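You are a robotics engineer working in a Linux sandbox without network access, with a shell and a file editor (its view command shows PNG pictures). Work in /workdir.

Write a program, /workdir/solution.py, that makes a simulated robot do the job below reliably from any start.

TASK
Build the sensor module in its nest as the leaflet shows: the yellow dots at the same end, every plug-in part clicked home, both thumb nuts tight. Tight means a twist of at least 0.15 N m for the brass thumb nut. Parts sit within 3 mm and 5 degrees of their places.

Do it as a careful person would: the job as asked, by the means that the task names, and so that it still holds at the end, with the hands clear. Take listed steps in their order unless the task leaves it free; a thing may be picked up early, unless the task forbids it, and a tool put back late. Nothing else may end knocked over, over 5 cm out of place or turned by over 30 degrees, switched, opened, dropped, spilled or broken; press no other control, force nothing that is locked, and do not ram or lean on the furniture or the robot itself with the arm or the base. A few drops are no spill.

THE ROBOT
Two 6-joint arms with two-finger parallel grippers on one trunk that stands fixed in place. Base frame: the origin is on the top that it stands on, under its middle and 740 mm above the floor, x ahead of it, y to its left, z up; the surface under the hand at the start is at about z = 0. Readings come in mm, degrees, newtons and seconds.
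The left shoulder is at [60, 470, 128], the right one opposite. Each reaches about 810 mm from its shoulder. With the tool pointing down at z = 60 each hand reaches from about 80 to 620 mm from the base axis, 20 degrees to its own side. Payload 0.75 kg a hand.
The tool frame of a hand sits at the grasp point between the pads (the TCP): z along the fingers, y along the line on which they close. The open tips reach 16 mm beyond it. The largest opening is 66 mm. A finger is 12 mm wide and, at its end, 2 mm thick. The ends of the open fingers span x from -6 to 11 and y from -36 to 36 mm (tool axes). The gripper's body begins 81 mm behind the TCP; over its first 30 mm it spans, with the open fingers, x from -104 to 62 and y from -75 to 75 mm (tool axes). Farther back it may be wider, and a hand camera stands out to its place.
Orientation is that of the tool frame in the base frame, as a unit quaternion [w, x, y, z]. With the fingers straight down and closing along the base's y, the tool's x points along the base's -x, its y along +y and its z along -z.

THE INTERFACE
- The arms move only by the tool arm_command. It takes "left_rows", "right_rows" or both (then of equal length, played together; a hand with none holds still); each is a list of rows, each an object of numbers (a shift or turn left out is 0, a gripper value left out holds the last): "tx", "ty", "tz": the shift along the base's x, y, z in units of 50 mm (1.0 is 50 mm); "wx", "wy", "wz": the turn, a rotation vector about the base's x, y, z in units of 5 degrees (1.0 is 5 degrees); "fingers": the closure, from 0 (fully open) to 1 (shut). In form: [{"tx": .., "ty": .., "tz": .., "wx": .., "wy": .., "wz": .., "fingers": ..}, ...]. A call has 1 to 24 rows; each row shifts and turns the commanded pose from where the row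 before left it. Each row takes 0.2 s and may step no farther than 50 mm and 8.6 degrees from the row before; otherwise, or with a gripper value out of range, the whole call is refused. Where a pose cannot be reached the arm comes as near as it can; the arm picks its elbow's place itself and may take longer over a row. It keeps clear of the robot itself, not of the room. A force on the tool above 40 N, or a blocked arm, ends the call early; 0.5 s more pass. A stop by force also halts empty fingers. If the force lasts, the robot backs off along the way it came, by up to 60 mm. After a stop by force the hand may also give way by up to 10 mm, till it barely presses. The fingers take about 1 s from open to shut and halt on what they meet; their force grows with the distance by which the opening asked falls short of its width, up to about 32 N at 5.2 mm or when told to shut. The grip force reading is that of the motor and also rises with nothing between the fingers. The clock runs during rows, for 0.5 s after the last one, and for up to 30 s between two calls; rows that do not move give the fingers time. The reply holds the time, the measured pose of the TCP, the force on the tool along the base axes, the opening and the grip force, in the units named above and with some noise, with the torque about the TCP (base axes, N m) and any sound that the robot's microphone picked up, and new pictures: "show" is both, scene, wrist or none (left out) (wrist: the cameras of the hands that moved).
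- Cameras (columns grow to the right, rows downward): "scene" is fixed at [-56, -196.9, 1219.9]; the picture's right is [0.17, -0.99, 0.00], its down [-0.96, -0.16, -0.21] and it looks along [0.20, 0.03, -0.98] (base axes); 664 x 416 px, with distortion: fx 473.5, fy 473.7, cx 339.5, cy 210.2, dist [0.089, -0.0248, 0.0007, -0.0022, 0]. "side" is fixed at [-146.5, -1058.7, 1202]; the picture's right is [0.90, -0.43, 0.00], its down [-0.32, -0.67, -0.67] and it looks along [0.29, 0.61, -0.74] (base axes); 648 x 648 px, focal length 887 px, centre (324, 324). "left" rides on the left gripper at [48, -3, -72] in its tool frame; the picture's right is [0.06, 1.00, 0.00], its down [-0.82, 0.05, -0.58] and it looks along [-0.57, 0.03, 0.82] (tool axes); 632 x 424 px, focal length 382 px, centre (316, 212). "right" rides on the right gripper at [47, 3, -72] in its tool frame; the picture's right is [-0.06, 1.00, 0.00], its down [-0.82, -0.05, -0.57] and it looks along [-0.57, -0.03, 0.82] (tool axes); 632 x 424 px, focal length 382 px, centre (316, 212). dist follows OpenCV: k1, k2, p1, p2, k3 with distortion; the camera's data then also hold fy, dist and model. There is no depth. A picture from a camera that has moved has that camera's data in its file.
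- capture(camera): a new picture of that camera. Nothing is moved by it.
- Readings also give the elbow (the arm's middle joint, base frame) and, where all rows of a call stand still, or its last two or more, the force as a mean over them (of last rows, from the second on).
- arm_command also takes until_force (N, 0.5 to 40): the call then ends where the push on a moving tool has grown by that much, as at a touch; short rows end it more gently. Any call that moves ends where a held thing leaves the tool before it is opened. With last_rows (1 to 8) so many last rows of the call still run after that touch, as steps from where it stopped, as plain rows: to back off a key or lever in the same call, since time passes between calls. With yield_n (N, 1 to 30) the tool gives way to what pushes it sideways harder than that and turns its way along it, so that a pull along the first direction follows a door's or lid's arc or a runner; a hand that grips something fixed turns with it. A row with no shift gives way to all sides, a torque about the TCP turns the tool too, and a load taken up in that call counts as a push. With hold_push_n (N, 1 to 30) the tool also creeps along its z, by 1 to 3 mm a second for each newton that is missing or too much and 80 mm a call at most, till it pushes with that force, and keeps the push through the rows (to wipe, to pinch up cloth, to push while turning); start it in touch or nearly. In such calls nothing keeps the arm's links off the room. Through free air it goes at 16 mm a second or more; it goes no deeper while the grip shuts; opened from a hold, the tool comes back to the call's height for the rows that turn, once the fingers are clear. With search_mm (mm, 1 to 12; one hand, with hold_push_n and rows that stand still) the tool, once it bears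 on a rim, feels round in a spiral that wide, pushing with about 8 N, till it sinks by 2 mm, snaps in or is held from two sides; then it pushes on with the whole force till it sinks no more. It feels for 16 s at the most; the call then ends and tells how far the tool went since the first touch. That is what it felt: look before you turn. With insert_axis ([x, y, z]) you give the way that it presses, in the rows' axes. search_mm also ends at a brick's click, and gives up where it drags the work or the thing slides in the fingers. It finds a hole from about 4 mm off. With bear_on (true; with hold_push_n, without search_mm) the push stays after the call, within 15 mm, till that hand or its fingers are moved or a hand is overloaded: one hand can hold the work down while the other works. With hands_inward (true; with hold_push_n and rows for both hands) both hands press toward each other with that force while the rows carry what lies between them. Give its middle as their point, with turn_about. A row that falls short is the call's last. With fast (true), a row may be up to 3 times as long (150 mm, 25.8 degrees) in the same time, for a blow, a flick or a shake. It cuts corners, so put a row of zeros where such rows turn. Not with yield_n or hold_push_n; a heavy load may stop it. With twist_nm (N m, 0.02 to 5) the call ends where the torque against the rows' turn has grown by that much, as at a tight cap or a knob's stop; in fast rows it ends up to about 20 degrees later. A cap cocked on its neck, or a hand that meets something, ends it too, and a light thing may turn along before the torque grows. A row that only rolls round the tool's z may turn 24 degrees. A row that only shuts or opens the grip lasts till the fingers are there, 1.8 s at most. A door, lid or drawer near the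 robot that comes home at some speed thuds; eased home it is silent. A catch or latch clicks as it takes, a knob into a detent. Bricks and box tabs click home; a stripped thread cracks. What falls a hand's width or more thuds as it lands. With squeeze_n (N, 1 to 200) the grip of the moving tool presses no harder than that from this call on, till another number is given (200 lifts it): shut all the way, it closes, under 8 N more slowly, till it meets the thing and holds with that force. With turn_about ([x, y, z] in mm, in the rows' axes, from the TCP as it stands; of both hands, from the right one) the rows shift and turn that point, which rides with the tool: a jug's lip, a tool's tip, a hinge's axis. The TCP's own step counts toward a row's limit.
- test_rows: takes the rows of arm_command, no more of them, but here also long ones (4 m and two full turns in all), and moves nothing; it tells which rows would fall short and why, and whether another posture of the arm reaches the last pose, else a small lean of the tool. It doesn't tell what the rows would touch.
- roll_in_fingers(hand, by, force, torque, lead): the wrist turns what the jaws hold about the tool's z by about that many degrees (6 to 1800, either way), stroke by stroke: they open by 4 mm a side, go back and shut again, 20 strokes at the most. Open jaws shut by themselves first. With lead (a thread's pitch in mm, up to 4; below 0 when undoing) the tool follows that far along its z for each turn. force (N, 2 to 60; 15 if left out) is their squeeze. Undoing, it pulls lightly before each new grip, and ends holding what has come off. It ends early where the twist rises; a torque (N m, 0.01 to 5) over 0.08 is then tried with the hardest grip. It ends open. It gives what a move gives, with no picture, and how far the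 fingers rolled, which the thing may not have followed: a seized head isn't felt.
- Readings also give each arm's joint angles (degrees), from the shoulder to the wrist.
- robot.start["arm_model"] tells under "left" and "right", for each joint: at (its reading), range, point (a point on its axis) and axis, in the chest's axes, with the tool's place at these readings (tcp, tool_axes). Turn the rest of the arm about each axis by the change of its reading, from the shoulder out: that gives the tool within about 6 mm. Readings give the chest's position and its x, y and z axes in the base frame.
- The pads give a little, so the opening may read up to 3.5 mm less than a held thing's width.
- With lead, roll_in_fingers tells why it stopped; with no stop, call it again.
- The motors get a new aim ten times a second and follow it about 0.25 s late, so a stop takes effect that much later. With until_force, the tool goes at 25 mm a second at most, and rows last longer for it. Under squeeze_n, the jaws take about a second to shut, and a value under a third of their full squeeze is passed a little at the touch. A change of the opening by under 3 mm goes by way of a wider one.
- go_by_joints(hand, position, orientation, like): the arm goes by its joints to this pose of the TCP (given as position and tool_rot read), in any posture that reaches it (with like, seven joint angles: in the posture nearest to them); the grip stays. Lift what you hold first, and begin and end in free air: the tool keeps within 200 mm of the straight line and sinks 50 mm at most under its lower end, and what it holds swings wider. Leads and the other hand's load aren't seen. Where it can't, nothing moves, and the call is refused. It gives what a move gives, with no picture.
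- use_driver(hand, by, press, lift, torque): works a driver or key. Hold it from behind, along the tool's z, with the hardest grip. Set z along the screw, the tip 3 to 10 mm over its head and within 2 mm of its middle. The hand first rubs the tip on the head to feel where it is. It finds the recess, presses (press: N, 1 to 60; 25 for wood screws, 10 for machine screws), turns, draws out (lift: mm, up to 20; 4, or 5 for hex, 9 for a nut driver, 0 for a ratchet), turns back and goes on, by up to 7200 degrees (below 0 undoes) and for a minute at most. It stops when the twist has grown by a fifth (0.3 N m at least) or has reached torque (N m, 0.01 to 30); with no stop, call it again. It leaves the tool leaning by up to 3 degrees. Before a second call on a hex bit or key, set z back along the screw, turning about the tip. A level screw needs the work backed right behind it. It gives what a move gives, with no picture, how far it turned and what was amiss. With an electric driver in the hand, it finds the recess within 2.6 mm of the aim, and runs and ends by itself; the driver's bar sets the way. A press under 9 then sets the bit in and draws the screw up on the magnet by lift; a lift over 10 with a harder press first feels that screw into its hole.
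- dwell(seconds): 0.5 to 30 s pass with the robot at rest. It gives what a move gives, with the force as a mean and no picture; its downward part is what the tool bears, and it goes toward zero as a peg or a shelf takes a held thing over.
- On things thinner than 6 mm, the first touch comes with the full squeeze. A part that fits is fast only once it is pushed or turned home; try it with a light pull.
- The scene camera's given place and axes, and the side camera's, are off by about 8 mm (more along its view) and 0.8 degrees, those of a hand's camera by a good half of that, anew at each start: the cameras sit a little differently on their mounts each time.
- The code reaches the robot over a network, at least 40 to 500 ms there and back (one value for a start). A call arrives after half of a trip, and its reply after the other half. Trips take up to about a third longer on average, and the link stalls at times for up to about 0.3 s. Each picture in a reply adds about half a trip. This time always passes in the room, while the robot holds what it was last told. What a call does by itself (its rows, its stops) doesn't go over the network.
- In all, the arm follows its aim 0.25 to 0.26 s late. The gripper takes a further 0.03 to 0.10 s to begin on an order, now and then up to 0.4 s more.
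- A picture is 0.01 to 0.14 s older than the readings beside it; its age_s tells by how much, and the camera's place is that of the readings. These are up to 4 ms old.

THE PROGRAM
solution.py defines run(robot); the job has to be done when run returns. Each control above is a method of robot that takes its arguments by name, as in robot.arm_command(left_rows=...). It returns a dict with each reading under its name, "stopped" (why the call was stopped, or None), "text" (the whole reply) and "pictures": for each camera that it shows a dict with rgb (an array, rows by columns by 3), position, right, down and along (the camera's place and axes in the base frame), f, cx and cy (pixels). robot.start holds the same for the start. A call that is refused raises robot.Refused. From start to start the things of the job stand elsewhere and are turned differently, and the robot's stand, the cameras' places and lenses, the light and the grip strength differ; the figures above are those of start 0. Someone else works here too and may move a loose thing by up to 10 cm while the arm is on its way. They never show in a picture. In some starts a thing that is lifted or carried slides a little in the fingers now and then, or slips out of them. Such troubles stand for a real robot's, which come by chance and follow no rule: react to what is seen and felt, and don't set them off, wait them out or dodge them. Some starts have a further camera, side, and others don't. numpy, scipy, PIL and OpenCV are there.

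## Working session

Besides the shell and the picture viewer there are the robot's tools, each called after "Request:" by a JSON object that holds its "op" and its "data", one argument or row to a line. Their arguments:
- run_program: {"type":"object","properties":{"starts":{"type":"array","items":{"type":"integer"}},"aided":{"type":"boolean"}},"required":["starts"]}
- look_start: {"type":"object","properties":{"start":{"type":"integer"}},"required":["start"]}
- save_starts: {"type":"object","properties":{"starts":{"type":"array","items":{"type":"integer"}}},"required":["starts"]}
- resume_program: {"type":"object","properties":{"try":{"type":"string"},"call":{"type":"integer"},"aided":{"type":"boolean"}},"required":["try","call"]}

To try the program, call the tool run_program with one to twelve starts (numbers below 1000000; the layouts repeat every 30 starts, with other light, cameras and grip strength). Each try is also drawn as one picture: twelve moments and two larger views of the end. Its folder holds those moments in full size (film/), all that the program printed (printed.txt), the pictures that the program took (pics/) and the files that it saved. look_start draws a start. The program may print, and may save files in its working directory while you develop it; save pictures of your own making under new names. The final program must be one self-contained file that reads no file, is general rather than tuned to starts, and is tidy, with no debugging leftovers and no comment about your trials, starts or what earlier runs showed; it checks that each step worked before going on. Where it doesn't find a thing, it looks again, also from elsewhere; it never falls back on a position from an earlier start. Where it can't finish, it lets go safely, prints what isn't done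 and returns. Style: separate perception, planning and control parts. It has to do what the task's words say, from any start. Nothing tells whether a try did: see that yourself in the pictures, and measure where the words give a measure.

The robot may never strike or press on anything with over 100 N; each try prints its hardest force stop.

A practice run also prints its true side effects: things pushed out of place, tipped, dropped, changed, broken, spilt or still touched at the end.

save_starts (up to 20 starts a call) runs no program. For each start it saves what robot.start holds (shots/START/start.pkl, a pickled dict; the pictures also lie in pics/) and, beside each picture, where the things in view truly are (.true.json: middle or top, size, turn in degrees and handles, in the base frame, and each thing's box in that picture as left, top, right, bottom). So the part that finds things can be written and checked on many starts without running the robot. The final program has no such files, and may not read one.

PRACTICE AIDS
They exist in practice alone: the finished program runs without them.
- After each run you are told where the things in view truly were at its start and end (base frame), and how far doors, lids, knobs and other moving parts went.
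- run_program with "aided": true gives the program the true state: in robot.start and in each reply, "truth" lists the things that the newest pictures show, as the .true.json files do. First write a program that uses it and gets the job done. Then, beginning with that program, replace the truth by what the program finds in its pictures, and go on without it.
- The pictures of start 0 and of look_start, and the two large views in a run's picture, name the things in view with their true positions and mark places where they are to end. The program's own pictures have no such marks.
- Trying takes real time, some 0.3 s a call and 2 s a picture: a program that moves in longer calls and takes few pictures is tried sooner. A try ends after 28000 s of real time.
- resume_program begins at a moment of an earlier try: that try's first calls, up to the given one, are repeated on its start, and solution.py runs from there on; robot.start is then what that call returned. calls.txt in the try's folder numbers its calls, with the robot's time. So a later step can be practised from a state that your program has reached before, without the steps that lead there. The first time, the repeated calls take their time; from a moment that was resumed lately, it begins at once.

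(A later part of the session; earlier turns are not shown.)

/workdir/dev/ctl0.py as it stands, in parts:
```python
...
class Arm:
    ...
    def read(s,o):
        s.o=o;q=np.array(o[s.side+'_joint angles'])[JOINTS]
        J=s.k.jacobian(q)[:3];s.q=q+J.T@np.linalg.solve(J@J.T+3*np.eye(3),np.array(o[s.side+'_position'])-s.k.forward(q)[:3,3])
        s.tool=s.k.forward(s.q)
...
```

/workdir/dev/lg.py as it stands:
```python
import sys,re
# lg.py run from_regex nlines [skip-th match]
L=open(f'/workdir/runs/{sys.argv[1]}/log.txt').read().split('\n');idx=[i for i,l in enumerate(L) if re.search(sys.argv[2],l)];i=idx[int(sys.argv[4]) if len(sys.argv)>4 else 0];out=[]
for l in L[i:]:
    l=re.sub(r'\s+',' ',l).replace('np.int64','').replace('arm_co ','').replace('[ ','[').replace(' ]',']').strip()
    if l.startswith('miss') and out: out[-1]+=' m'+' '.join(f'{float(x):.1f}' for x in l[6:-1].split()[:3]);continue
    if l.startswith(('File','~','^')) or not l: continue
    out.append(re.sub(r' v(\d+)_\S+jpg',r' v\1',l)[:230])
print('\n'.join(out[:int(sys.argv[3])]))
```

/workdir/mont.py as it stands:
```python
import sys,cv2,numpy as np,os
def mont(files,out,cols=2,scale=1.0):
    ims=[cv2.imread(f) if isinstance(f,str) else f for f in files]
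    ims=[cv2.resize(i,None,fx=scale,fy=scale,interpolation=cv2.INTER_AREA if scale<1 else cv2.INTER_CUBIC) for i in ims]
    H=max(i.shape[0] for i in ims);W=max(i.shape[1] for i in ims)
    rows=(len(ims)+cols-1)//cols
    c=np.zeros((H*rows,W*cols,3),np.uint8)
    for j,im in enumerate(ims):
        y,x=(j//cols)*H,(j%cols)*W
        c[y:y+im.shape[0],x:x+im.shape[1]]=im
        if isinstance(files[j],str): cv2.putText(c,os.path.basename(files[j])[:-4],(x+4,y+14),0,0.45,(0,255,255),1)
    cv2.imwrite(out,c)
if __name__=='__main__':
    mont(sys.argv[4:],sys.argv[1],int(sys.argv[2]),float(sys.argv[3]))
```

```bash
cd /workdir && python3 dev/lg.py 034_start41 '===== nut' 75 1 | cut -c1-170
```

```text
===== nut t869 cpu78 real1442 rss304
#404 t870.7 l r7 [413. 239.8 139.5] w 65.7 F [-1. -1. -8.]
inspected nut ('[418. 210.8 -0.2] tilt0.1 yaw0.0', 0.19) was [417. 211. 8.] v107
TRUE [421.0, 206.0, 8.0] tilt 0 yaw 35.0 [0.0, 16.0]
plan left 0 0 [84. -88. 0.] tilt0.0 yaw0.0 cost0.0+0.0 open38,38 tilt0,0 cpu0.4
#405 t876.9 l r24 [419. 207.1 89.2] w 37.5 F [2. -3. 5.]
#406 t877.9 l r2 [418.1 209.3 45.5] w 37.5 F [-1. 0. 5.]
fit refit nut sup0.68 n120 [0.2 -1.3 -1.3 -0.1 -0.4 -0.1] v108
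#407 t878.9 l r2 [419.2 208. 38.6] w 37.5 F [4. -1. 7.] m1.5 1.3 1.2
#408 t879.9 l r2 [417.5 207.4 36.4] w 37.5 F [15. -11. -3.] m-0.2 0.8 -1.0
#409 t880.9 l r2 [417.5 206.3 24.1] w 37.5 F [3. -2. 6.] m-0.2 -0.3 0.7
#410 t882.0 l r1 [417.1 206.7 21.9] w 22.8 F [-8. 5. 2.]
#411 t883.9 l r6 [417.6 208. 49.6] w 22.8 F [-1. 0. -10.]
follow l0.71
fit hand nut sup0.58 n152 [0.2 0.1 0.1 0.2 0.2 0.] v109
#412 t889.7 l r23 [84.1 -91.6 43.4] w 22.8 F [0. -5. 6.]
follow l0.46
#413 t891.4 l r2 [82.8 -91.9 26.5] w 22.8 F [1. -4. 5.] m-0.6 0.9 -1.4
#414 t892.4 l r2 [82.8 -91.6 24.9] w 22.8 F [-1. 28. -1.] m-0.6 1.3 -3.0
#415 t893.3 l r2 [82.8 -91.7 24.9] w 22.8 F [-2. 13. 5.] m-0.6 1.1 2.5
#416 t894.3 l r1 [83.6 -92.7 22.3] w 37.8 F [-0. -3. 5.]
#417 t896.1 l r6 [83.6 -91.6 49.1] w 37.8 F [1. 2. -8.]
plan right 0 0 final cost0.0+0.4 open38,38 tilt0,0 cpu0.1
#418 t901.8 l r24 [365.3 508. 292.3] w 37.8 F [14. -0. 7.]
#419 t903.1 l r4 [284.8 574.7 301.3] w 37.8 F [13. 6. 7.]
#420 t907.3 r r18 [223.3 -184. 105.5] w 66.0 F [1. 1. 7.]
fit sight module sup0.31 n503 [-0.7 -1.2 -1.1 0.2 0.4 -0.3] v110
#421 t912.9 r r24 [85.6 -95.8 39.5] w 38.1 F [2. 2. 7.]
fit refit nut sup0.67 n126 [1.1 1.2 -0.3 0.2 0.3 0.] v111
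#422 t914.0 r r2 [87.3 -92.9 35.5] w 38.1 F [-1. 2. 6.] m-5.5 1.9 -0.4
#423 t914.9 r r2 [89.6 -95.3 34.6] w 38.1 F [0. 16. -5.] m-3.1 -0.4 -1.3
#424 t915.9 r r2 [90.9 -97.8 22.1] w 38.1 F [-1. 2. 6.] m-1.6 -2.9 0.2
#425 t916.9 r r2 [92.9 -98.1 21.] w 38.1 F [-2. -14. 0.] m0.3 -3.2 -1.0
#426 t918.0 r r1 [93.2 -97.9 20.7] w 22.8 F [-1. -12. 2.]
#427 t919.7 r r5 [89.1 -98.9 47.9] w 22.8 F [1. 0. -10.]
follow l0.72
fit hand nut sup0.66 n156 [0. -0.1 -0.2 -0. -0.1 -0.] v112
#428 t925.7 r r24 [221.2 -182. 78.5] w 22.8 F [0. 2. 6.]
#429 t926.4 r r1 [221.1 -182.2 77.] w 22.8 F [0. 0. 4.]
follow l0.59
#430 t927.9 r r2 [222. -180.3 70.5] w 22.8 F [-0. 1. 6.] m-3.4 1.2 0.6
#431 t928.9 r r2 [222.3 -182.4 68.9] w 22.8 F [0. 4. 5.] m-3.1 -0.9 -1.1
#432 t929.8 r r2 [223.5 -182.9 68.7] w 22.8 F [-3. -3. 2.] m-1.8 -1.4 -1.3
#433 t931.2 r r4 [224.1 -182.6 63.6] w 22.5 F [-1. -1. 19.] m-1.1 -1.1 4.8
#434 t935.8 r r20 [223. -184.6 62.6] w 22.5 F [1. -1. 17.] m-2.2 -3.1 3.7
ENTER True [-2.2 -3.1 3.7]
#435 t937.0 r r3 [223. -185.1 60.5] w 22.5 F [1. 3. 17.] m-2.1 -3.6 1.7
#436 t937.9 r r1 [221.1 -187. 55.5] w 38.4 F [1. 1. 7.]
#437 t939.5 r r5 [217.9 -189.9 81.] w 38.4 F [1. 0. -10.]
fit confirm nut sup0.00 n122 [-0. -0. -0. 0. -0. -0.] v113
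TRUE [242.0, -302.0, 11.0] tilt 44 yaw -22.0 [-5.0, 27.0]
SETBACK the nut doesn't sit right
#438 t940.6 r r1 [218.2 -189. 82.6] w 46.5 F [1. -1. -9.]
#439 t942.2 r r5 [217.9 -234.1 182.] w 66.0 F [-1. 2. -10.]
fit inspect nut sup0.00 n62 [0. -0. 0. 0. 0. 0.] v114
inspected nut None was [220. -185. 48.] v115
TRUE [242.0, -302.0, 11.0] tilt 44 yaw -22.0 [-5.0, 27.0]
#440 t943.9 r r5 [172. -281. 283.8] w 66.0 F [2. 2. -8.]
#441 t945.8 r r5 [214.5 -337.9 147.7] w 66.0 F [8. 10. 3.]
inspected nut ('[238.9 -296.4 5.4] tilt51.0 yaw-35.3', 0.26) was [244. -300. 10.] v116
TRUE [242.0, -302.0, 11.0] tilt 44 yaw -22.0 [-5.0, 27.0]
plan right 0 -20 final cost1.5+1.0 open38,38 tilt31,20 cpu0.1
#442 t948.8 r r10 [217.6 -187.1 102.9] w 66.0 F [1. 1. 6.]
fit sight module sup0.27 n703 [-0.4 -1.4 -1. 0.2 0.4 -0.5] v117
#443 t954.2 r r23 [245. -316. 41.5] w 38.1 F [2. 1. 6.]
fit refit nut sup0.70 n102 [-0.1 1.1 0.3 -4.7 -7.3 -7.1] v118
#444 t955.4 r r2 [242.8 -313.9 37.8] w 38.1 F [13. 4. -4.] m-4.1 -0.1 -4.3
#445 t956.4 r r2 [243.5 -315.3 39.9] w 38.1 F [-1. 1. -11.] m-3.5 -1.5 -2.2
#446 t957.3 r r2 [244.5 -314.8 26.5] w 39.0 F [-0. -5. 25.] m-2.1 -1.4 6.0
#447 t958.3 r r2 [245.3 -313.7 26.2] w 39.9 F [-14. -15. 25.] m-1.3 -0.4 5.7
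#448 t960.0 r r1 [250.1 -312.6 26.7] w 23.7 F [-8. -10. 23.]
#449 t961.5 r r4 [241.1 -315. 46.5] w 23.1 F [0. -0. -11.]
follow l0.73 [0. 1. 0.]
fit hand nut sup0.07 n110 [0.1 -0. 0.1 0. 0. -0.] v119
#450 t967.4 r r23 [217.3 -193.3 84.5] w 23.1 F [1. 1. 6.]
```

```bash
cd /workdir && python3 dev/lg.py 034_start41 '=====' 5000 | grep -E "^#[0-9]+ t[0-9.]+ r r2 " | cut -c1-100 | head -50; python3 dev/lg.py 034_start41 '===== nut' 150 1 | cut -c1-150 | sed -n '76,110p'
```

```text
#68 t156.6 r r2 [362.9 3.1 33.8] w 26.1 F [1. 4. 6.] m-2.0 0.3 1.0
#69 t157.6 r r2 [363. 2. 31.8] w 26.1 F [-15. -23. -0.] m-1.9 -0.7 -1.1
#70 t158.6 r r2 [364.4 0.5 17.7] w 26.1 F [2. 3. 6.] m-0.5 -2.2 -0.9
#71 t159.5 r r2 [364.8 1. 16.2] w 26.1 F [-12. -22. 1.] m-0.0 -1.7 -2.4
#76 t174.8 r r2 [210.8 -143.7 69.] w 10.8 F [-5. -8. 1.] m0.1 -1.2 0.5
#77 t175.8 r r2 [210.2 -142.9 67.8] w 10.8 F [-6. -11. -0.] m-0.6 -0.5 -0.7
#78 t176.7 r r2 [210.8 -141.7 68.4] w 10.8 F [-7. -12. -1.] m-0.0 0.8 -0.1
#109 t247.8 r r2 [187.4 -277.4 32.3] w 35.7 F [1. 4. 6.] m0.8 1.6 0.4
#110 t248.7 r r2 [186.7 -279.6 31.3] w 35.7 F [4. 5. 2.] m0.1 -0.5 -0.6
#111 t249.7 r r2 [186.4 -279.6 18.] w 35.7 F [0. 2. 10.] m0.2 -0.6 0.1
#115 t258.1 r r2 [225.3 -40.8 69.1] w 27.6 F [1. 3. 6.] m-0.8 -0.5 -1.1
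#116 t259.1 r r2 [225.3 -41. 69.4] w 27.6 F [-7. -17. -2.] m-0.8 -0.7 -0.8
#117 t260.1 r r2 [226.1 -40.8 70.6] w 27.6 F [-2. -5. -3.] m0.0 -0.5 0.4
#294 t582.1 r r2 [75.9 -89. 41.6] w 42.6 F [-2. 3. 7.] m-4.3 -0.8 0.9
#295 t583.0 r r2 [79.9 -87.8 39.8] w 42.6 F [-1. -0. 6.] m-0.3 0.3 -0.8
#296 t584.0 r r2 [80.2 -88. 25.2] w 42.6 F [-2. 2. 6.] m0.3 -0.2 0.8
#301 t599.8 r r2 [77. -95.7 30.1] w 27.0 F [0. 1. 6.] m-1.6 -1.3 0.7
#302 t600.7 r r2 [78.9 -94.6 29.2] w 27.0 F [-0. -10. 5.] m0.4 -0.3 -0.2
#303 t601.7 r r2 [78.7 -93.7 24.2] w 27.0 F [4. -7. 8.] m0.4 0.4 0.2
#307 t608.6 r r2 [85.2 -97.7 43.2] w 42.0 F [0. -13. 1.] m-0.6 -2.1 1.6
#308 t609.6 r r2 [85.2 -96.6 42.] w 42.0 F [-2. -12. 3.] m-0.6 -0.9 0.4
#309 t610.6 r r2 [85.3 -93.9 24.4] w 42.0 F [-2. 2. 6.] m-0.1 1.8 -0.4
#310 t611.5 r r2 [85.6 -97.2 22.1] w 42.0 F [-0. 14. -4.] m0.2 -1.5 -2.8
#315 t626.9 r r2 [221.6 -125.7 74.3] w 27.0 F [-0. 3. 6.] m-2.1 0.6 -1.2
#316 t627.9 r r2 [222.8 -126. 75.4] w 27.0 F [-6. -11. -3.] m-1.0 0.3 -0.1
#317 t628.8 r r2 [223.3 -126. 75.4] w 27.0 F [4. 10. -2.] m-0.5 0.3 -0.1
#320 t635.9 r r2 [225.8 -128.3 69.2] w 27.0 F [-2. -5. 4.] m2.4 -2.0 2.2
#321 t636.9 r r2 [225.8 -128.4 69.2] w 27.0 F [-2. -1. 8.] m2.4 -2.1 2.2
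#322 t637.9 r r2 [226. -128.9 67.3] w 27.0 F [1. 6. 12.] heard: snap m2.5 -2.6 0.3
#323 t638.8 r r2 [225.9 -128.8 67.] w 27.0 F [3. 9. 5.] m-0.1 0.1 -0.2
#328 t650.9 r r2 [223.8 -50.8 160.3] w 66.0 F [0. 3. 7.]
#330 t655.0 r r2 [380.8 -331.8 77.6] w 66.0 F [1. 1. 6.] m-1.1 -0.9 0.2
#331 t656.0 r r2 [380.5 -331.2 75.9] w 66.0 F [-12. -7. -0.] m-1.5 -0.3 -1.6
#332 t656.9 r r2 [382.1 -330.4 54.5] w 66.0 F [2. 2. 6.] m0.3 0.2 1.2
#336 t665.5 r r2 [224.8 -52.8 101.7] w 57.6 F [-1. 0. 4.] m-2.0 -1.5 -3.0
#337 t666.5 r r2 [225.1 -52.2 103.6] w 57.6 F [-4. -9. -8.] m-1.8 -0.9 -1.1
#338 t667.4 r r2 [226.5 -51.3 105.1] w 57.6 F [-4. -9. -5.] m-0.3 0.0 0.4
#422 t914.0 r r2 [87.3 -92.9 35.5] w 38.1 F [-1. 2. 6.] m-5.5 1.9 -0.4
#423 t914.9 r r2 [89.6 -95.3 34.6] w 38.1 F [0. 16. -5.] m-3.1 -0.4 -1.3
#424 t915.9 r r2 [90.9 -97.8 22.1] w 38.1 F [-1. 2. 6.] m-1.6 -2.9 0.2
#425 t916.9 r r2 [92.9 -98.1 21.] w 38.1 F [-2. -14. 0.] m0.3 -3.2 -1.0
#430 t927.9 r r2 [222. -180.3 70.5] w 22.8 F [-0. 1. 6.] m-3.4 1.2 0.6
#431 t928.9 r r2 [222.3 -182.4 68.9] w 22.8 F [0. 4. 5.] m-3.1 -0.9 -1.1
#432 t929.8 r r2 [223.5 -182.9 68.7] w 22.8 F [-3. -3. 2.] m-1.8 -1.4 -1.3
#444 t955.4 r r2 [242.8 -313.9 37.8] w 38.1 F [13. 4. -4.] m-4.1 -0.1 -4.3
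#445 t956.4 r r2 [243.5 -315.3 39.9] w 38.1 F [-1. 1. -11.] m-3.5 -1.5 -2.2
#446 t957.3 r r2 [244.5 -314.8 26.5] w 39.0 F [-0. -5. 25.] m-2.1 -1.4 6.0
#447 t958.3 r r2 [245.3 -313.7 26.2] w 39.9 F [-14. -15. 25.] m-1.3 -0.4 5.7
#451 t969.0 r r2 [219.3 -189.1 78.6] w 23.1 F [-1. 2. 8.] m-2.0 1.6 2.3
#452 t970.0 r r2 [220.2 -190.1 77.3] w 23.1 F [-3. -1. 2.] m-1.0 0.6 1.0
follow l0.67
#451 t969.0 r r2 [219.3 -189.1 78.6] w 23.1 F [-1. 2. 8.] m-2.0 1.6 2.3
#452 t970.0 r r2 [220.2 -190.1 77.3] w 23.1 F [-3. -1. 2.] m-1.0 0.6 1.0
#453 t971.0 r r2 [220.2 -192.4 76.4] w 23.1 F [-4. -6. 0.] m-1.1 -1.6 0.0
#454 t972.4 r r4 [219. -190.2 68.8] w 22.5 F [-1. 0. 17.] m-1.8 0.3 3.6
ENTER True [-1.8 0.3 3.6]
#455 t973.5 r r3 [218.7 -188.3 67.6] w 22.5 F [2. -0. 17.] m-2.0 2.1 2.4
#456 t974.5 r r1 [217. -189.9 61.4] w 38.4 F [1. -0. 3.]
#457 t976.0 r r5 [215.2 -192.3 85.4] w 38.4 F [1. 0. -10.]
fit confirm nut sup0.00 n124 [-0. -0.1 -0. 0. -0. -0.] v120
TRUE [203.0, -163.0, 47.0] tilt 134 yaw -11.0 [31.0, 63.0]
SETBACK the nut doesn't sit right
#458 t978.0 r r1 [215.6 -192.2 85.9] w 46.5 F [2. 3. 1.]
#459 t979.8 r r6 [222.3 -226. 184.2] w 66.0 F [-4. -11. -6.]
fit inspect nut sup0.03 n61 [-2.2 2.1 0.9 -1.1 -0.7 -0.] v121
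inspected nut None was [220. -179. 48.] v122
TRUE [203.0, -163.0, 47.0] tilt 134 yaw -11.0 [31.0, 63.0]
#460 t981.6 r r5 [174.4 -274.9 283.2] w 66.0 F [2. 1. -9.]
#461 t984.7 r r12 [134.3 -137.7 282.4] w 66.0 F [-2. -13. -10.]
#462 t990.1 r r23 [308. -234.6 280.2] w 66.0 F [3. 4. 4.]
#463 t995.3 r r22 [269. -582. 299.9] w 66.0 F [12. -6. 6.]
#464 t996.6 r r4 [161.6 -608.2 298.7] w 66.0 F [9. -8. 6.]
#465 t998.0 r r4 [286.9 -620.1 302.4] w 66.0 F [-11. 6. -8.]
#466 t999.7 r r5 [334.3 -483.9 301.6] w 66.0 F [3. -1. 0.]
#467 t1001.1 r r4 [223.9 -443.6 298.5] w 66.0 F [13. 2. 6.]
#468 t1002.7 r r5 [315.6 -336.4 298.3] w 66.0 F [-10. -6. -8.]
#469 t1004.3 r r5 [230.9 -210.1 296.] w 66.0 F [-7. -14. -11.]
#470 t1005.9 r r5 [103.5 -306.1 295.5] w 66.0 F [4. 11. 6.]
#471 t1007.6 r r5 [63.2 -154.5 230.8] w 66.0 F [0. -13. -6.]
#472 t1012.2 r r20 [64.1 -510.6 229.1] w 66.0 F [4. -4. 7.]
#473 t1014.9 r r10 [95.6 -475.3 229.7] w 66.0 F [5. -2. -0.]
#474 t1017.6 r r10 [73.1 -437.3 229.8] w 66.0 F [0. -9. -6.]
#475 t1021.0 r r13 [265.3 -580.4 302.2] w 66.0 F [-9. 5. -9.]
#476 t1022.3 l r1 [281.4 573.9 306.2] w 65.7 F [-5. -3. -7.]
#477 t1023.7 l r4 [178.1 605.1 294.9] w 65.7 F [9. 8. 7.]
```

```bash
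cd /workdir && python3 mont.py /tmp/m.png 3 0.42 runs/034_start41/v11[0-3]* runs/034_start41/v11[789]* runs/034_start41/v12[01]*
```

```text
(no output)
```

View /tmp/m.png

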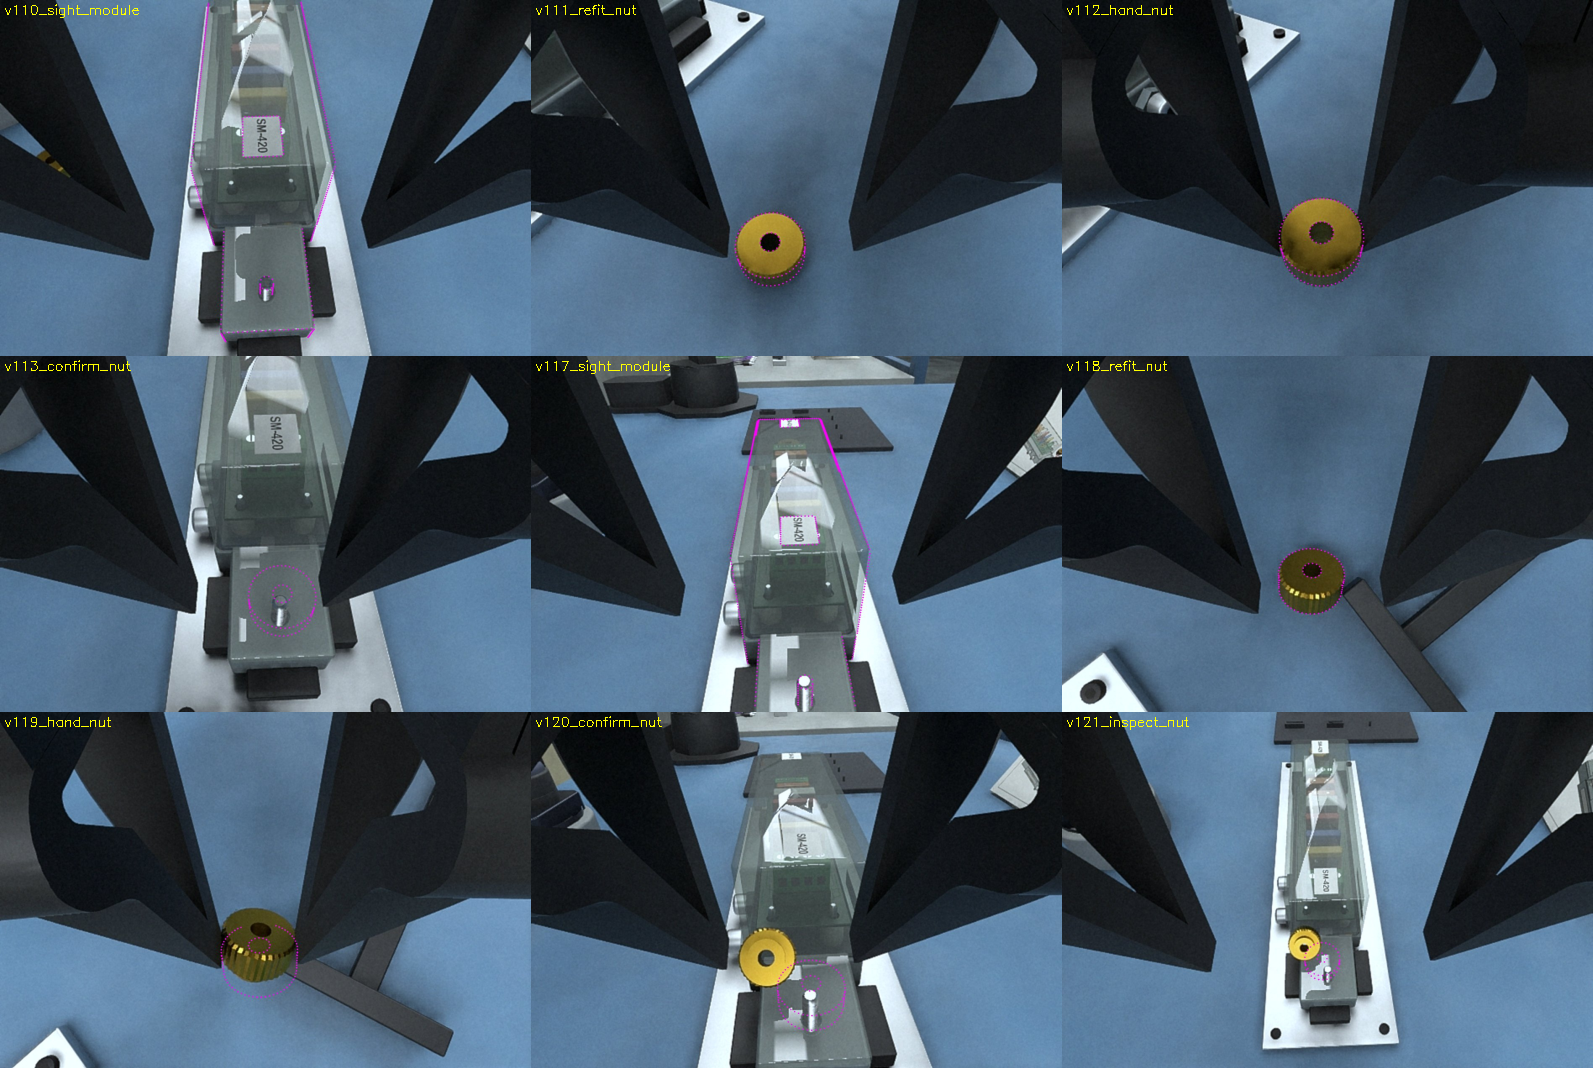

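```bash
cd /workdir && grep -A1 -E "^#(42[2-5]|43[0-5]|44[45]|29[45]|315|336|68|69) " runs/034_start41/log.txt | grep -v "^--" | cut -c1-110; head -c 600 runs/034_start41/calls.txt; for d in runs/03[014]*; do python3 dev/lg.py $(basename $d) '===== nut' 900 2>/dev/null | grep -B1 -A2 "ENTER" | grep -v "^--" | awk -v d=$(basename $d) '/ENTER/{e=$0;getline;a=$0;getline;b=$0; n=split(a,A," F "); split(a,P,"[][]"); split(b,Q,"[][]"); print d,e,"|",P[2],"F",A[2],"|",Q[2]}'; done | cut -c1-150
```

```text
#68 t156.6 arm_co r r2  [362.9   3.1  33.8] w 26.1 F [1. 4. 6.]  
     miss [-2.03  0.33  0.97  0.26 -0.08 -0.19]
#69 t157.6 arm_co r r2  [363.    2.   31.8] w 26.1 F [-15. -23.  -0.]  
     miss [-1.9  -0.74 -1.08 -0.07  0.13 -0.17]
#294 t582.1 arm_co r r2  [ 75.9 -89.   41.6] w 42.6 F [-2.  3.  7.]  
     miss [-4.3  -0.85  0.9   0.28  0.04 -0.09]
#295 t583.0 arm_co r r2  [ 79.9 -87.8  39.8] w 42.6 F [-1. -0.  6.]  
     miss [-0.28  0.27 -0.82 -0.04 -0.19  0.26]
#315 t626.9 arm_co r r2  [ 221.6 -125.7   74.3] w 27.0 F [-0.  3.  6.]  
     miss [-2.13  0.55 -1.19  0.24 -0.26  0.16]
#336 t665.5 arm_co r r2  [224.8 -52.8 101.7] w 57.6 F [-1.  0.  4.]  
     miss [-2.03 -1.54 -3.03 -0.36  0.04  0.13]
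#422 t914.0 arm_co r r2  [ 87.3 -92.9  35.5] w 38.1 F [-1.  2.  6.]  
     miss [-5.46  1.94 -0.44  0.4   0.1   0.4 ]
#423 t914.9 arm_co r r2  [ 89.6 -95.3  34.6] w 38.1 F [ 0. 16. -5.]  
     miss [-3.14 -0.4  -1.33  0.22  0.18  0.43]
#424 t915.9 arm_co r r2  [ 90.9 -97.8  22.1] w 38.1 F [-1.  2.  6.]  
     miss [-1.62 -2.9   0.16  0.    0.04  0.06]
#425 t916.9 arm_co r r2  [ 92.9 -98.1  21. ] w 38.1 F [ -2. -14.   0.]  
     miss [ 0.34 -3.16 -1.02 -0.62  0.09  0.16]
#430 t927.9 arm_co r r2  [ 222.  -180.3   70.5] w 22.8 F [-0.  1.  6.]  
     miss [-3.4   1.19  0.57  0.18 -0.28 -0.01]
#431 t928.9 arm_co r r2  [ 222.3 -182.4   68.9] w 22.8 F [0. 4. 5.]  
     miss [-3.07 -0.87 -1.09 -0.07 -0.16 -0.02]
#432 t929.8 arm_co r r2  [ 223.5 -182.9   68.7] w 22.8 F [-3. -3.  2.]  
     miss [-1.81 -1.35 -1.27  0.03 -0.11  0.04]
#433 t931.2 arm_co r r4  [ 224.1 -182.6   63.6] w 22.5 F [-1. -1. 19.]  
     miss [-1.06 -1.08  4.83  0.43 -0.07 -0.06] H
#434 t935.8 arm_co r r20  [ 223.  -184.6   62.6] w 22.5 F [ 1. -1. 17.]  
     miss [-2.21 -3.12  3.73  0.23 -0.34  0.16] H
#435 t937.0 arm_co r r3  [ 223.  -185.1   60.5] w 22.5 F [ 1.  3. 17.]  
     miss [-2.15 -3.64  1.71  0.35 -0.32  0.2 ] H
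#444 t955.4 arm_co r r2  [ 242.8 -313.9   37.8] w 38.1 F [13.  4. -4.]  
     miss [-4.13 -0.14 -4.33  0.18  0.54  0.47]
#445 t956.4 arm_co r r2  [ 243.5 -315.3   39.9] w 38.1 F [ -1.   1. -11.]  
     miss [-3.47 -1.52 -2.19  0.04  0.27  0.07]
1 0.8 s go_by_joints
2 3.0 s arm_command
3 3.8 s go_by_joints
4 5.3 s arm_command
5 6.1 s arm_command
6 7.3 s arm_command
7 8.7 s arm_command
8 10.5 s arm_command
9 11.9 s arm_command
10 13.5 s arm_command
11 15.1 s arm_command
12 16.7 s arm_command
13 21.9 s arm_command
14 22.7 s arm_command
15 23.9 s arm_command
16 25.3 s arm_command
17 26.9 s arm_command
18 28.3 s arm_command
19 29.9 s arm_command
20 31.6 s arm_command
21 33.2 s arm_command
22 38.1 s arm_command
23 41.5 s arm_command
24 47.1 s arm_command
25 52.7 s arm_command
26 56.8 s arm_command
27 60.1 s arm_command
28 65.8 s arm_comman030_start13 ENTER True [-0.3 -0.9 0.3] | 270.1 229.7 61.2 F [3. -3. 12.] m-0.7 -1.0 -0.6 | 269.7 229.7 60.4
030_start13 ENTER True [0.1 0.7 0.3] | 269.5 -29.3 59.7 F [6. -16. 15.] m0.1 0.8 0.2 | 269.3 -29.1 58.5
030_start16 ENTER True [-0.4 -0.6 1.8] | 274.3 135. 58.6 F [3. -5. 16.] m-0.5 -0.6 1.7 | 273.9 135.3 55.1
030_start16 ENTER True [1.5 0.5 0.9] | 273.8 -135.4 59.9 F [-1. 0. 13.] m1.6 0.6 0.8 | 274. -135.1 59.8
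030_start17 ENTER True [-0.2 0.2 0.1] | 278.5 41.6 57.9 F [2. -3. 11.] m-0.2 0.1 -0.0 | 278.2 41.7 54.6
030_start17 ENTER True [0.1 0.1 1.2] | 276.4 -234.8 59.5 F [4. 0. 8.] m0.3 0.5 0.4 | 276.4 -234.8 59.6
030_start20 ENTER True [-0.1 -2.3 -1.5] | 216. -26.5 66.5 F [2. -9. 9.] m0.1 -2.3 -1.5 | 216.1 -26.9 66.4
030_start21 ENTER True [-0.5 -0.6 1.5] | 268.8 126.8 61.6 F [4. -4. 18.] m-0.7 -0.6 1.3 | 269. 126.4 61.7
030_start21 ENTER True [0.3 0.6 1.1] | 266.4 -124.4 61.4 F [1. 2. 13.] stops so far: 1, the hardest at 40 N m0.4 0.5 0.9 | 266.3 -124.2 61.5
030_start26 ENTER True [0.3 -1.3 0.6] | 266.1 126.5 62.3 F [0. -2. 14.] m0.4 -1.4 0.5 | 266.6 125.7 60.7
030_start26 ENTER True [0.2 -0.4 2.9] | 268.5 -126.9 65.7 F [9. -17. 17.] m0.2 -0.5 3.1 | 268.5 -126.9 65.7
030_start5 ENTER True [-0.1 0.2 0.2] | 272.8 135.7 61.5 F [4. -6. 16.] m-0.1 0.3 0.1 | 272.8 135.6 61.6
030_start5 ENTER False [1.7 -5.9 6.5] | 276.7 -124.4 74. F [-8. 21. -2.] | 0. 0. -6.
030_start5 ENTER True [0.2 1.5 1.6] | 275.8 -134.9 59.2 F [-2. -1. 7.] m0.6 1.7 -0.2 | 276.1 -135.1 58.4
030_start6 ENTER True [-0.6 -1.1 1.] | 273.3 129.4 60.2 F [-3. 4. 9.] stops so far: 2, the hardest at 40 N m-0.5 -1.2 0.9 | 273.6 129.4 58.2
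030_start6 ENTER True [0.7 0.6 1.] | 269.3 -131.7 64.5 F [0. 2. 5.] stops so far: 2, the hardest at 40 N m0.5 0.7 -0.1 | 269.1 -132. 63.
030_start7 ENTER True [0.7 -0.3 0.2] | 268.6 228.2 61.7 F [-2. 3. 15.] m0.9 -0.4 0.0 | 268.4 228.2 61.7
030_start7 ENTER True [0.6 0.4 0.8] | 267.4 -32.1 58.3 F [1. -4. 5.] m0.5 0.4 -2.3 | 267. -32.2 58.3
031_start39 ENTER True [-0.6 -1.4 0.9] | 274.3 135.6 59.8 F [2. -5. 12.] m-0.8 -1.7 -0.8 | 274.6 135.7 59.2
031_start39 ENTER True [-0.4 1. 0.5] | 271. -133. 59.3 F [1. 1. 11.] m-0.2 1.0 0.4 | 270.9 -132.9 59.3
031_start43 ENTER True [0.3 -0.7 1.4] | 271. 229.2 59. F [2. -2. 14.] m-0.1 -0.5 -0.1 | 270.9 229.3 58.9
031_start43 ENTER True [-0.4 0.8 0.1] | 269.3 -28.7 59.8 F [8. -20. 14.] m-0.3 0.9 -0.0 | 269.1 -28.1 58.2
031_start47 ENTER True [0.6 -0.4 1.3] | 278.9 40.8 57.9 F [2. -8. 12.] m0.6 -0.3 0.3 | 279.5 40.9 56.1
031_start47 ENTER True [0.2 1.1 1.] | 269.1 -226.5 61.2 F [0. -1. 18.] m0.4 1.1 0.9 | 269.2 -225.9 58.2
031_start50 ENTER True [-0.5 0. 0.2] | 216.8 -24.7 66.9 F [3. -10. 13.] m0.1 -0.1 -0.3 | 216.8 -24.1 64.5
031_start50 ENTER False [2.6 1.3 4.1] | 221.8 -275. 82. F [1. 1. -10.] | 0. -1. 0.
031_start50 ENTER True [1.6 1.8 0.3] | 219.5 -275.3 60.3 F [0. 0. 7.] m1.7 2.0 -1.8 | 219.3 -275.1 60.3
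031_start58 ENTER True [-0.2 -3.5 -0.3] | 275.3 28.7 59.1 F [-6. 10. 7.] m-0.3 -3.5 -0.4 | 276.1 27.9 57.5
031_start58 ENTER True [-0.2 0.8 -0.2] | 265.7 -228.2 62.9 F [1. 2. 7.] m-0.3 1.4 -2.1 | 265.6 -228.3 62.5
034_start37 ENTER True [-0.4 -0.6 -0.2] | 268.9 228.1 60.7 F [3. -1. 17.] m-0.4 -0.6 -0.3 | 268.8 228.2 60.9
034_start37 ENTER True [-0.4 1.2 0.2] | 267.6 -31.7 59.9 F [6. -9. 9.] m0.1 1.7 -2.5 | 267.6 -31.7 59.9
034_start41 ENTER True [-0.4 -0.3 2.4] | 218.2 75.1 66.5 F [1. -3. 7.] m-0.7 0.2 0.8 | 218. 74.8 66.5
034_start41 ENTER True [-2.2 -3.1 3.7] | 223. -185.1 60.5 F [1. 3. 17.] m-2.1 -3.6 1.7 | 221.1 -187. 55.5
034_start41 ENTER True [-1.8 0.3 3.6] | 218.7 -188.3 67.6 F [2. -0. 17.] m-2.0 2.1 2.4 | 217. -189.9 61.4
034_start44 ENTER False [4.9 -4. 7.3] | 271.9 232.6 78.8 F [1. 1. -10.] | 
034_start44 ENTER True [-0. 0.1 2.2] | 268.3 236.5 57.8 F [1. -2. 7.] m0.0 0.1 -0.5 | 268.2 236.6 57.5
034_start44 ENTER True [-0.2 -0.6 3.2] | 269. -23.4 59. F [-2. 6. 8.] m-0.0 -0.7 2.8 | 269.2 -23. 58.8
034_start45 ENTER True [-1.1 -1.1 -0.4] | 271.4 32.7 64.5 F [-5. 12. 2.] stops so far: 1, the hardest at 40 N m-1.1 -1.1 -0.4 | 271.3 33.4 60.2
034_start45 ENTER True [0.3 0.2 0.7] | 269.8 -225.6 60. F [1. 0. 15.] stops so far: 1, the hardest at 40 N m0.5 0.2 0.4 | 269.1 -226.1 57.4
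034_start46 ENTER True [-0.2 -0.7 -0.5] | 275.5 133.4 59. F [1. -3. 11.] m-0.5 -0.8 -1.4 | 275.6 133.4 58.9
034_start46 ENTER False [3. 0.4 5.9] | 278.6 -135.2 79.7 F [-1. -0. -10.] | 
034_start46 ENTER True [0.2 0.7 1.2] | 275.5 -134.3 61.1 F [2. 4. 6.] m0.2 1.0 -0.1 | 275.1 -135. 60.4
034_start48 ENTER True [-0.3 -0.4 -0.5] | 275.9 36.4 58.8 F [1. -3. 10.] m-0.6 -0.4 -0.7 | 275.8 36.4 58.7
034_start48 ENTER True [0.1 -0.3 -0.] | 271.5 -237.9 59.3 F [3. 2. 18.] m0.1 -0.2 -0.5 | 271.7 -238. 56.7
034_start51 ENTER True [0.6 -0.7 0.2] | 269.6 125.8 61.6 F [-1. -1. 10.] m0.6 -0.7 0.2 | 270. 125.4 61.6
034_start51 ENTER True [0.1 -1.2 3.8] | 266.1 -129.9 64.6 F [7. -15. 15.] m0.1 -1.7 3.3 | 266. -130.4 64.1
034_start53 ENTER True [0.1 -1.9 2.4] | 266.3 121.3 65.7 F [-2. 4. 9.] m0.2 -1.7 0.8 | 266. 121.8 62.5
034_start53 ENTER True [-0.1 -0.4 2.3] | 264.7 -131. 68.3 F [5. -13. 14.] m-0.1 -0.5 2.1 | 265.1 -131.1 68.
034_start54 ENTER True [0.4 -0.4 1.5] | 217.4 -21.9 64.9 F [2. -7. 13.] m1.0 -0.7 0.6 | 217.4 -21.6 61.7
034_start54 ENTER True [0.8 0.2 0.2] | 227.7 -276.1 57.8 F [-3. -0. 18.] m0.8 0.2 -0.0 | 228. -275.4 55.
```

```bash
cd /workdir/dev && cat > t85.py <<'P'
import re,glob,numpy as np,sys
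np.set_printoptions(suppress=True,linewidth=200,precision=1)
allr=[]
for f in sorted(glob.glob('/workdir/runs/03[014]*/log.txt')):
    L=open(f).read().split('\n');D={'l':[],'r':[]};prev={}
    for i,l in enumerate(L):
        m=re.match(r'#\d+ t\S+ (\w+) ([lr]) r(\d+) +\[([^\]]*)\]',l)
        if not m: continue
        s=m[2];isstep=i+1<len(L) and L[i+1].strip().startswith('miss') and not L[i+1].endswith('H')
        if isstep and prev.get(s)=='look':
            p=np.array(m[4].split(),float)-[60,470 if s=='l' else -470,0];d=np.array(L[i+1].strip()[6:-1].split(),float);r=np.hypot(*p[:2]);u=p[:2]/r
            D[s].append((np.degrees((u[0]*d[1]-u[1]*d[0])/r)*10,u@d[:2],d[2],d[5]*10))
        prev[s]='step' if isstep else 'look' if any(k in L[i+1]+L[min(i+2,len(L)-1)] for k in('fit refit','fit sight')) else 'x'
    print(f.split('/')[3],*[f'{s} n{len(v):2d} mean{np.mean(v,0)} sd{np.std(v,0)}' for s,v in D.items() if len(v)>4])
P
python3 t85.py; cd ..; cat runs/0{25,27,29,30,31,34}*/log.txt | grep SETBACK | sed -E 's/[0-9]+/N/g; s/(red|blue|yellow) card/card/; s/(left|right)/S/g' | cut -c1-110 | sort | uniq -c | sort -rn
```

```text
030_start13 l n31 mean[-0.4 -1.   0.9 -1.6] sd[1.9 1.1 0.9 1.4]
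030_start16 l n30 mean[ 1.2 -0.6  0.1 -0.9] sd[1.5 1.1 1.1 1.8] r n 7 mean[1.2 0.1 0.4 0.4] sd[1.5 1.  0.8 1.8]
030_start17 l n16 mean[-0.7  0.7  0.7 -0.1] sd[1.2 0.8 1.2 1.5] r n22 mean[ 0.6 -0.2  1.3  1.3] sd[1.3 1.1 1.7 1.6]
030_start2
030_start20 l n23 mean[1.4 0.1 1.2 0.7] sd[1.7 0.9 2.1 1.7] r n16 mean[ 1.2 -0.6  1.1  0.4] sd[1.2 0.8 1.  0.9]
030_start21 l n28 mean[-0.5  0.2  1.2 -0.1] sd[1.  0.9 1.1 1.1] r n 5 mean[1.4 0.1 1.3 0.1] sd[0.9 0.7 0.6 1.1]
030_start26 l n28 mean[-0.9 -0.4  0.8 -0.8] sd[1.6 0.6 1.  1.6] r n 6 mean[-1.  -0.3  1.3  0.4] sd[1.4 0.4 0.8 2.3]
030_start28 l n 5 mean[ 0.2 -0.   1.4  0.1] sd[0.6 0.6 0.3 1.2] r n 5 mean[ 0.3 -0.4  0.2  0.1] sd[1.2 0.2 0.7 0.9]
030_start5 l n29 mean[ 0.  -1.2  1.  -1. ] sd[1.7 0.8 0.8 1.8] r n 9 mean[-0.6  0.3  0.3 -0.4] sd[1.5 1.1 1.  2.2]
030_start6 l n29 mean[ 0.7  1.   0.8 -0.7] sd[2.5 1.5 0.9 1.3] r n 8 mean[-0.1  0.9  0.3  1.1] sd[1.  0.9 1.6 0.7]
030_start7 l n30 mean[-0.9 -0.8  0.7 -0.9] sd[2.2 1.1 1.3 1.3]
031_start37 l n 8 mean[-0.8 -0.8  0.4 -0.5] sd[1.4 0.6 0.9 1.4]
031_start38 l n 6 mean[-0.6 -0.4  0.1 -1.4] sd[1.8 0.6 0.5 1.1]
031_start39 l n27 mean[ 0.  -0.5  0.6  0.3] sd[1.  0.7 0.9 1.2] r n 9 mean[ 0.7 -0.1  0.5  0.1] sd[0.8 0.7 0.9 1.7]
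031_start43 l n30 mean[ 1.   0.3  0.5 -1.1] sd[2.5 0.9 1.1 1.6]
031_start44 l n 9 mean[0.2 0.2 0.1 1.2] sd[0.8 0.5 0.4 1. ]
031_start45 l n 5 mean[ 0.1  0.1 -0.2 -0.2] sd[0.8 0.5 0.8 1.1]
031_start46
031_start47 l n18 mean[ 0.1  0.5  0.5 -0. ] sd[1.6 0.8 1.2 1.3] r n22 mean[0.4 0.4 0.4 1.8] sd[1.3 0.8 1.3 1.9]
031_start50 l n20 mean[ 0.7 -0.2  0.7 -0.5] sd[1.1 0.8 1.1 1.2] r n19 mean[-1.4  0.3  1.1  0. ] sd[1.2 1.3 1.5 1.6]
031_start58 l n26 mean[-0.6  1.   1.1 -1.2] sd[2.1 0.8 1.3 1.5] r n12 mean[-0.3 -0.   0.8  1. ] sd[1.2 1.  0.8 1.4]
034_start37 l n31 mean[-0.9 -0.2  0.9 -2.5] sd[1.5 0.8 0.8 1.8]
034_start38 l n29 mean[ 0.7 -0.1 -0.2 -0.1] sd[1.2 1.  1.4 1.7]
034_start41 l n27 mean[ 0.5 -0.6  0.5 -0.5] sd[1.4 1.1 0.9 1.6] r n 9 mean[ 2.9 -0.7 -0.2  0.9] sd[3.2 1.5 1.7 2.2]
034_start44 l n33 mean[-1.4 -0.8  1.3 -1.5] sd[1.9 1.  1.2 1.9]
034_start45 l n25 mean[-0.3 -0.9 -0.1  0.1] sd[0.9 0.9 1.1 1.3] r n14 mean[-0.  -0.2  0.6  0.7] sd[0.9 0.8 1.7 1.5]
034_start46 l n28 mean[ 0.4  1.1  1.5 -0.3] sd[1.4 1.4 1.8 1.8] r n 5 mean[-0.3  0.8  1.6 -0.7] sd[1.6 0.7 0.4 0.8]
034_start48 l n23 mean[ 0.8  0.   0.2 -1.2] sd[0.8 0.7 0.9 1.3] r n13 mean[ 0.7 -0.   0.2  0.5] sd[0.7 0.9 1.4 1.7]
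034_start51 l n26 mean[-0.2 -0.3  0.6  1.7] sd[1.6 0.7 1.  1.9] r n 6 mean[-0.3 -0.6  0.5  0.8] sd[1.6 0.6 1.3 1.2]
034_start53 l n26 mean[ 0.6 -0.9  1.4 -0.2] sd[1.8 0.9 1.2 1.6] r n 8 mean[-0.3 -0.4  0.   0.8] sd[0.8 0.8 0.8 0.9]
034_start54 l n16 mean[-0.4 -0.2  0.1 -1. ] sd[1.2 1.2 1.3 2. ] r n20 mean[ 1.2 -0.4  0.2 -0.1] sd[1.6 1.2 1.9 1.4]
     17 SETBACK the spacer isn't where it was seen
     16 SETBACK the S arm stopped: stopped in row N (S hand): the held thing S the tool; the commanded pose is now the
     14 SETBACK the place of the fuse isn't seen
     14 SETBACK the S arm stopped: out of reach
     11 SETBACK no grasp brings the fuse to its place
     10 SETBACK no grasp brings the board to its place
      8 SETBACK the place of the plug isn't seen
      8 SETBACK the S arm stopped: stopped in row N (S hand): the force on the tool passed its limit at N N (the readi
      6 SETBACK the place of the relay isn't seen
      4 SETBACK the spacer doesn't sit S
      4 SETBACK the place of the spacer isn't seen
      3 SETBACK the board has slipped
      2 SETBACK the relay isn't where it was seen
      2 SETBACK the place of the nut isn't seen
      2 SETBACK the place of the card isn't seen
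      2 SETBACK the nut has shifted too far in the fingers
      2 SETBACK the nut doesn't sit S
      2 SETBACK the nut doesn't get tight
      2 SETBACK the card has shifted too far in the fingers
      1 SETBACK there is no free way for the hand
      1 SETBACK the plug isn't where it was seen
      1 SETBACK the nut has slipped
      1 SETBACK the fuse isn't where it was seen
      1 SETBACK the fuse has shifted too far in the fingers
      1 SETBACK the fingers lost the nut
      1 SETBACK the fingers closed to N mm on the board
      1 SETBACK the cover isn't where it was seen
      1 SETBACK the board isn't where it was seen
      1 SETBACK the board has shifted too far in the fingers
      1 SETBACK the S arm stopped: stopped in row N (S hand): the arm was blocked (hand on something outside); the com
      1 SETBACK no grasp brings the spacer to its place
```

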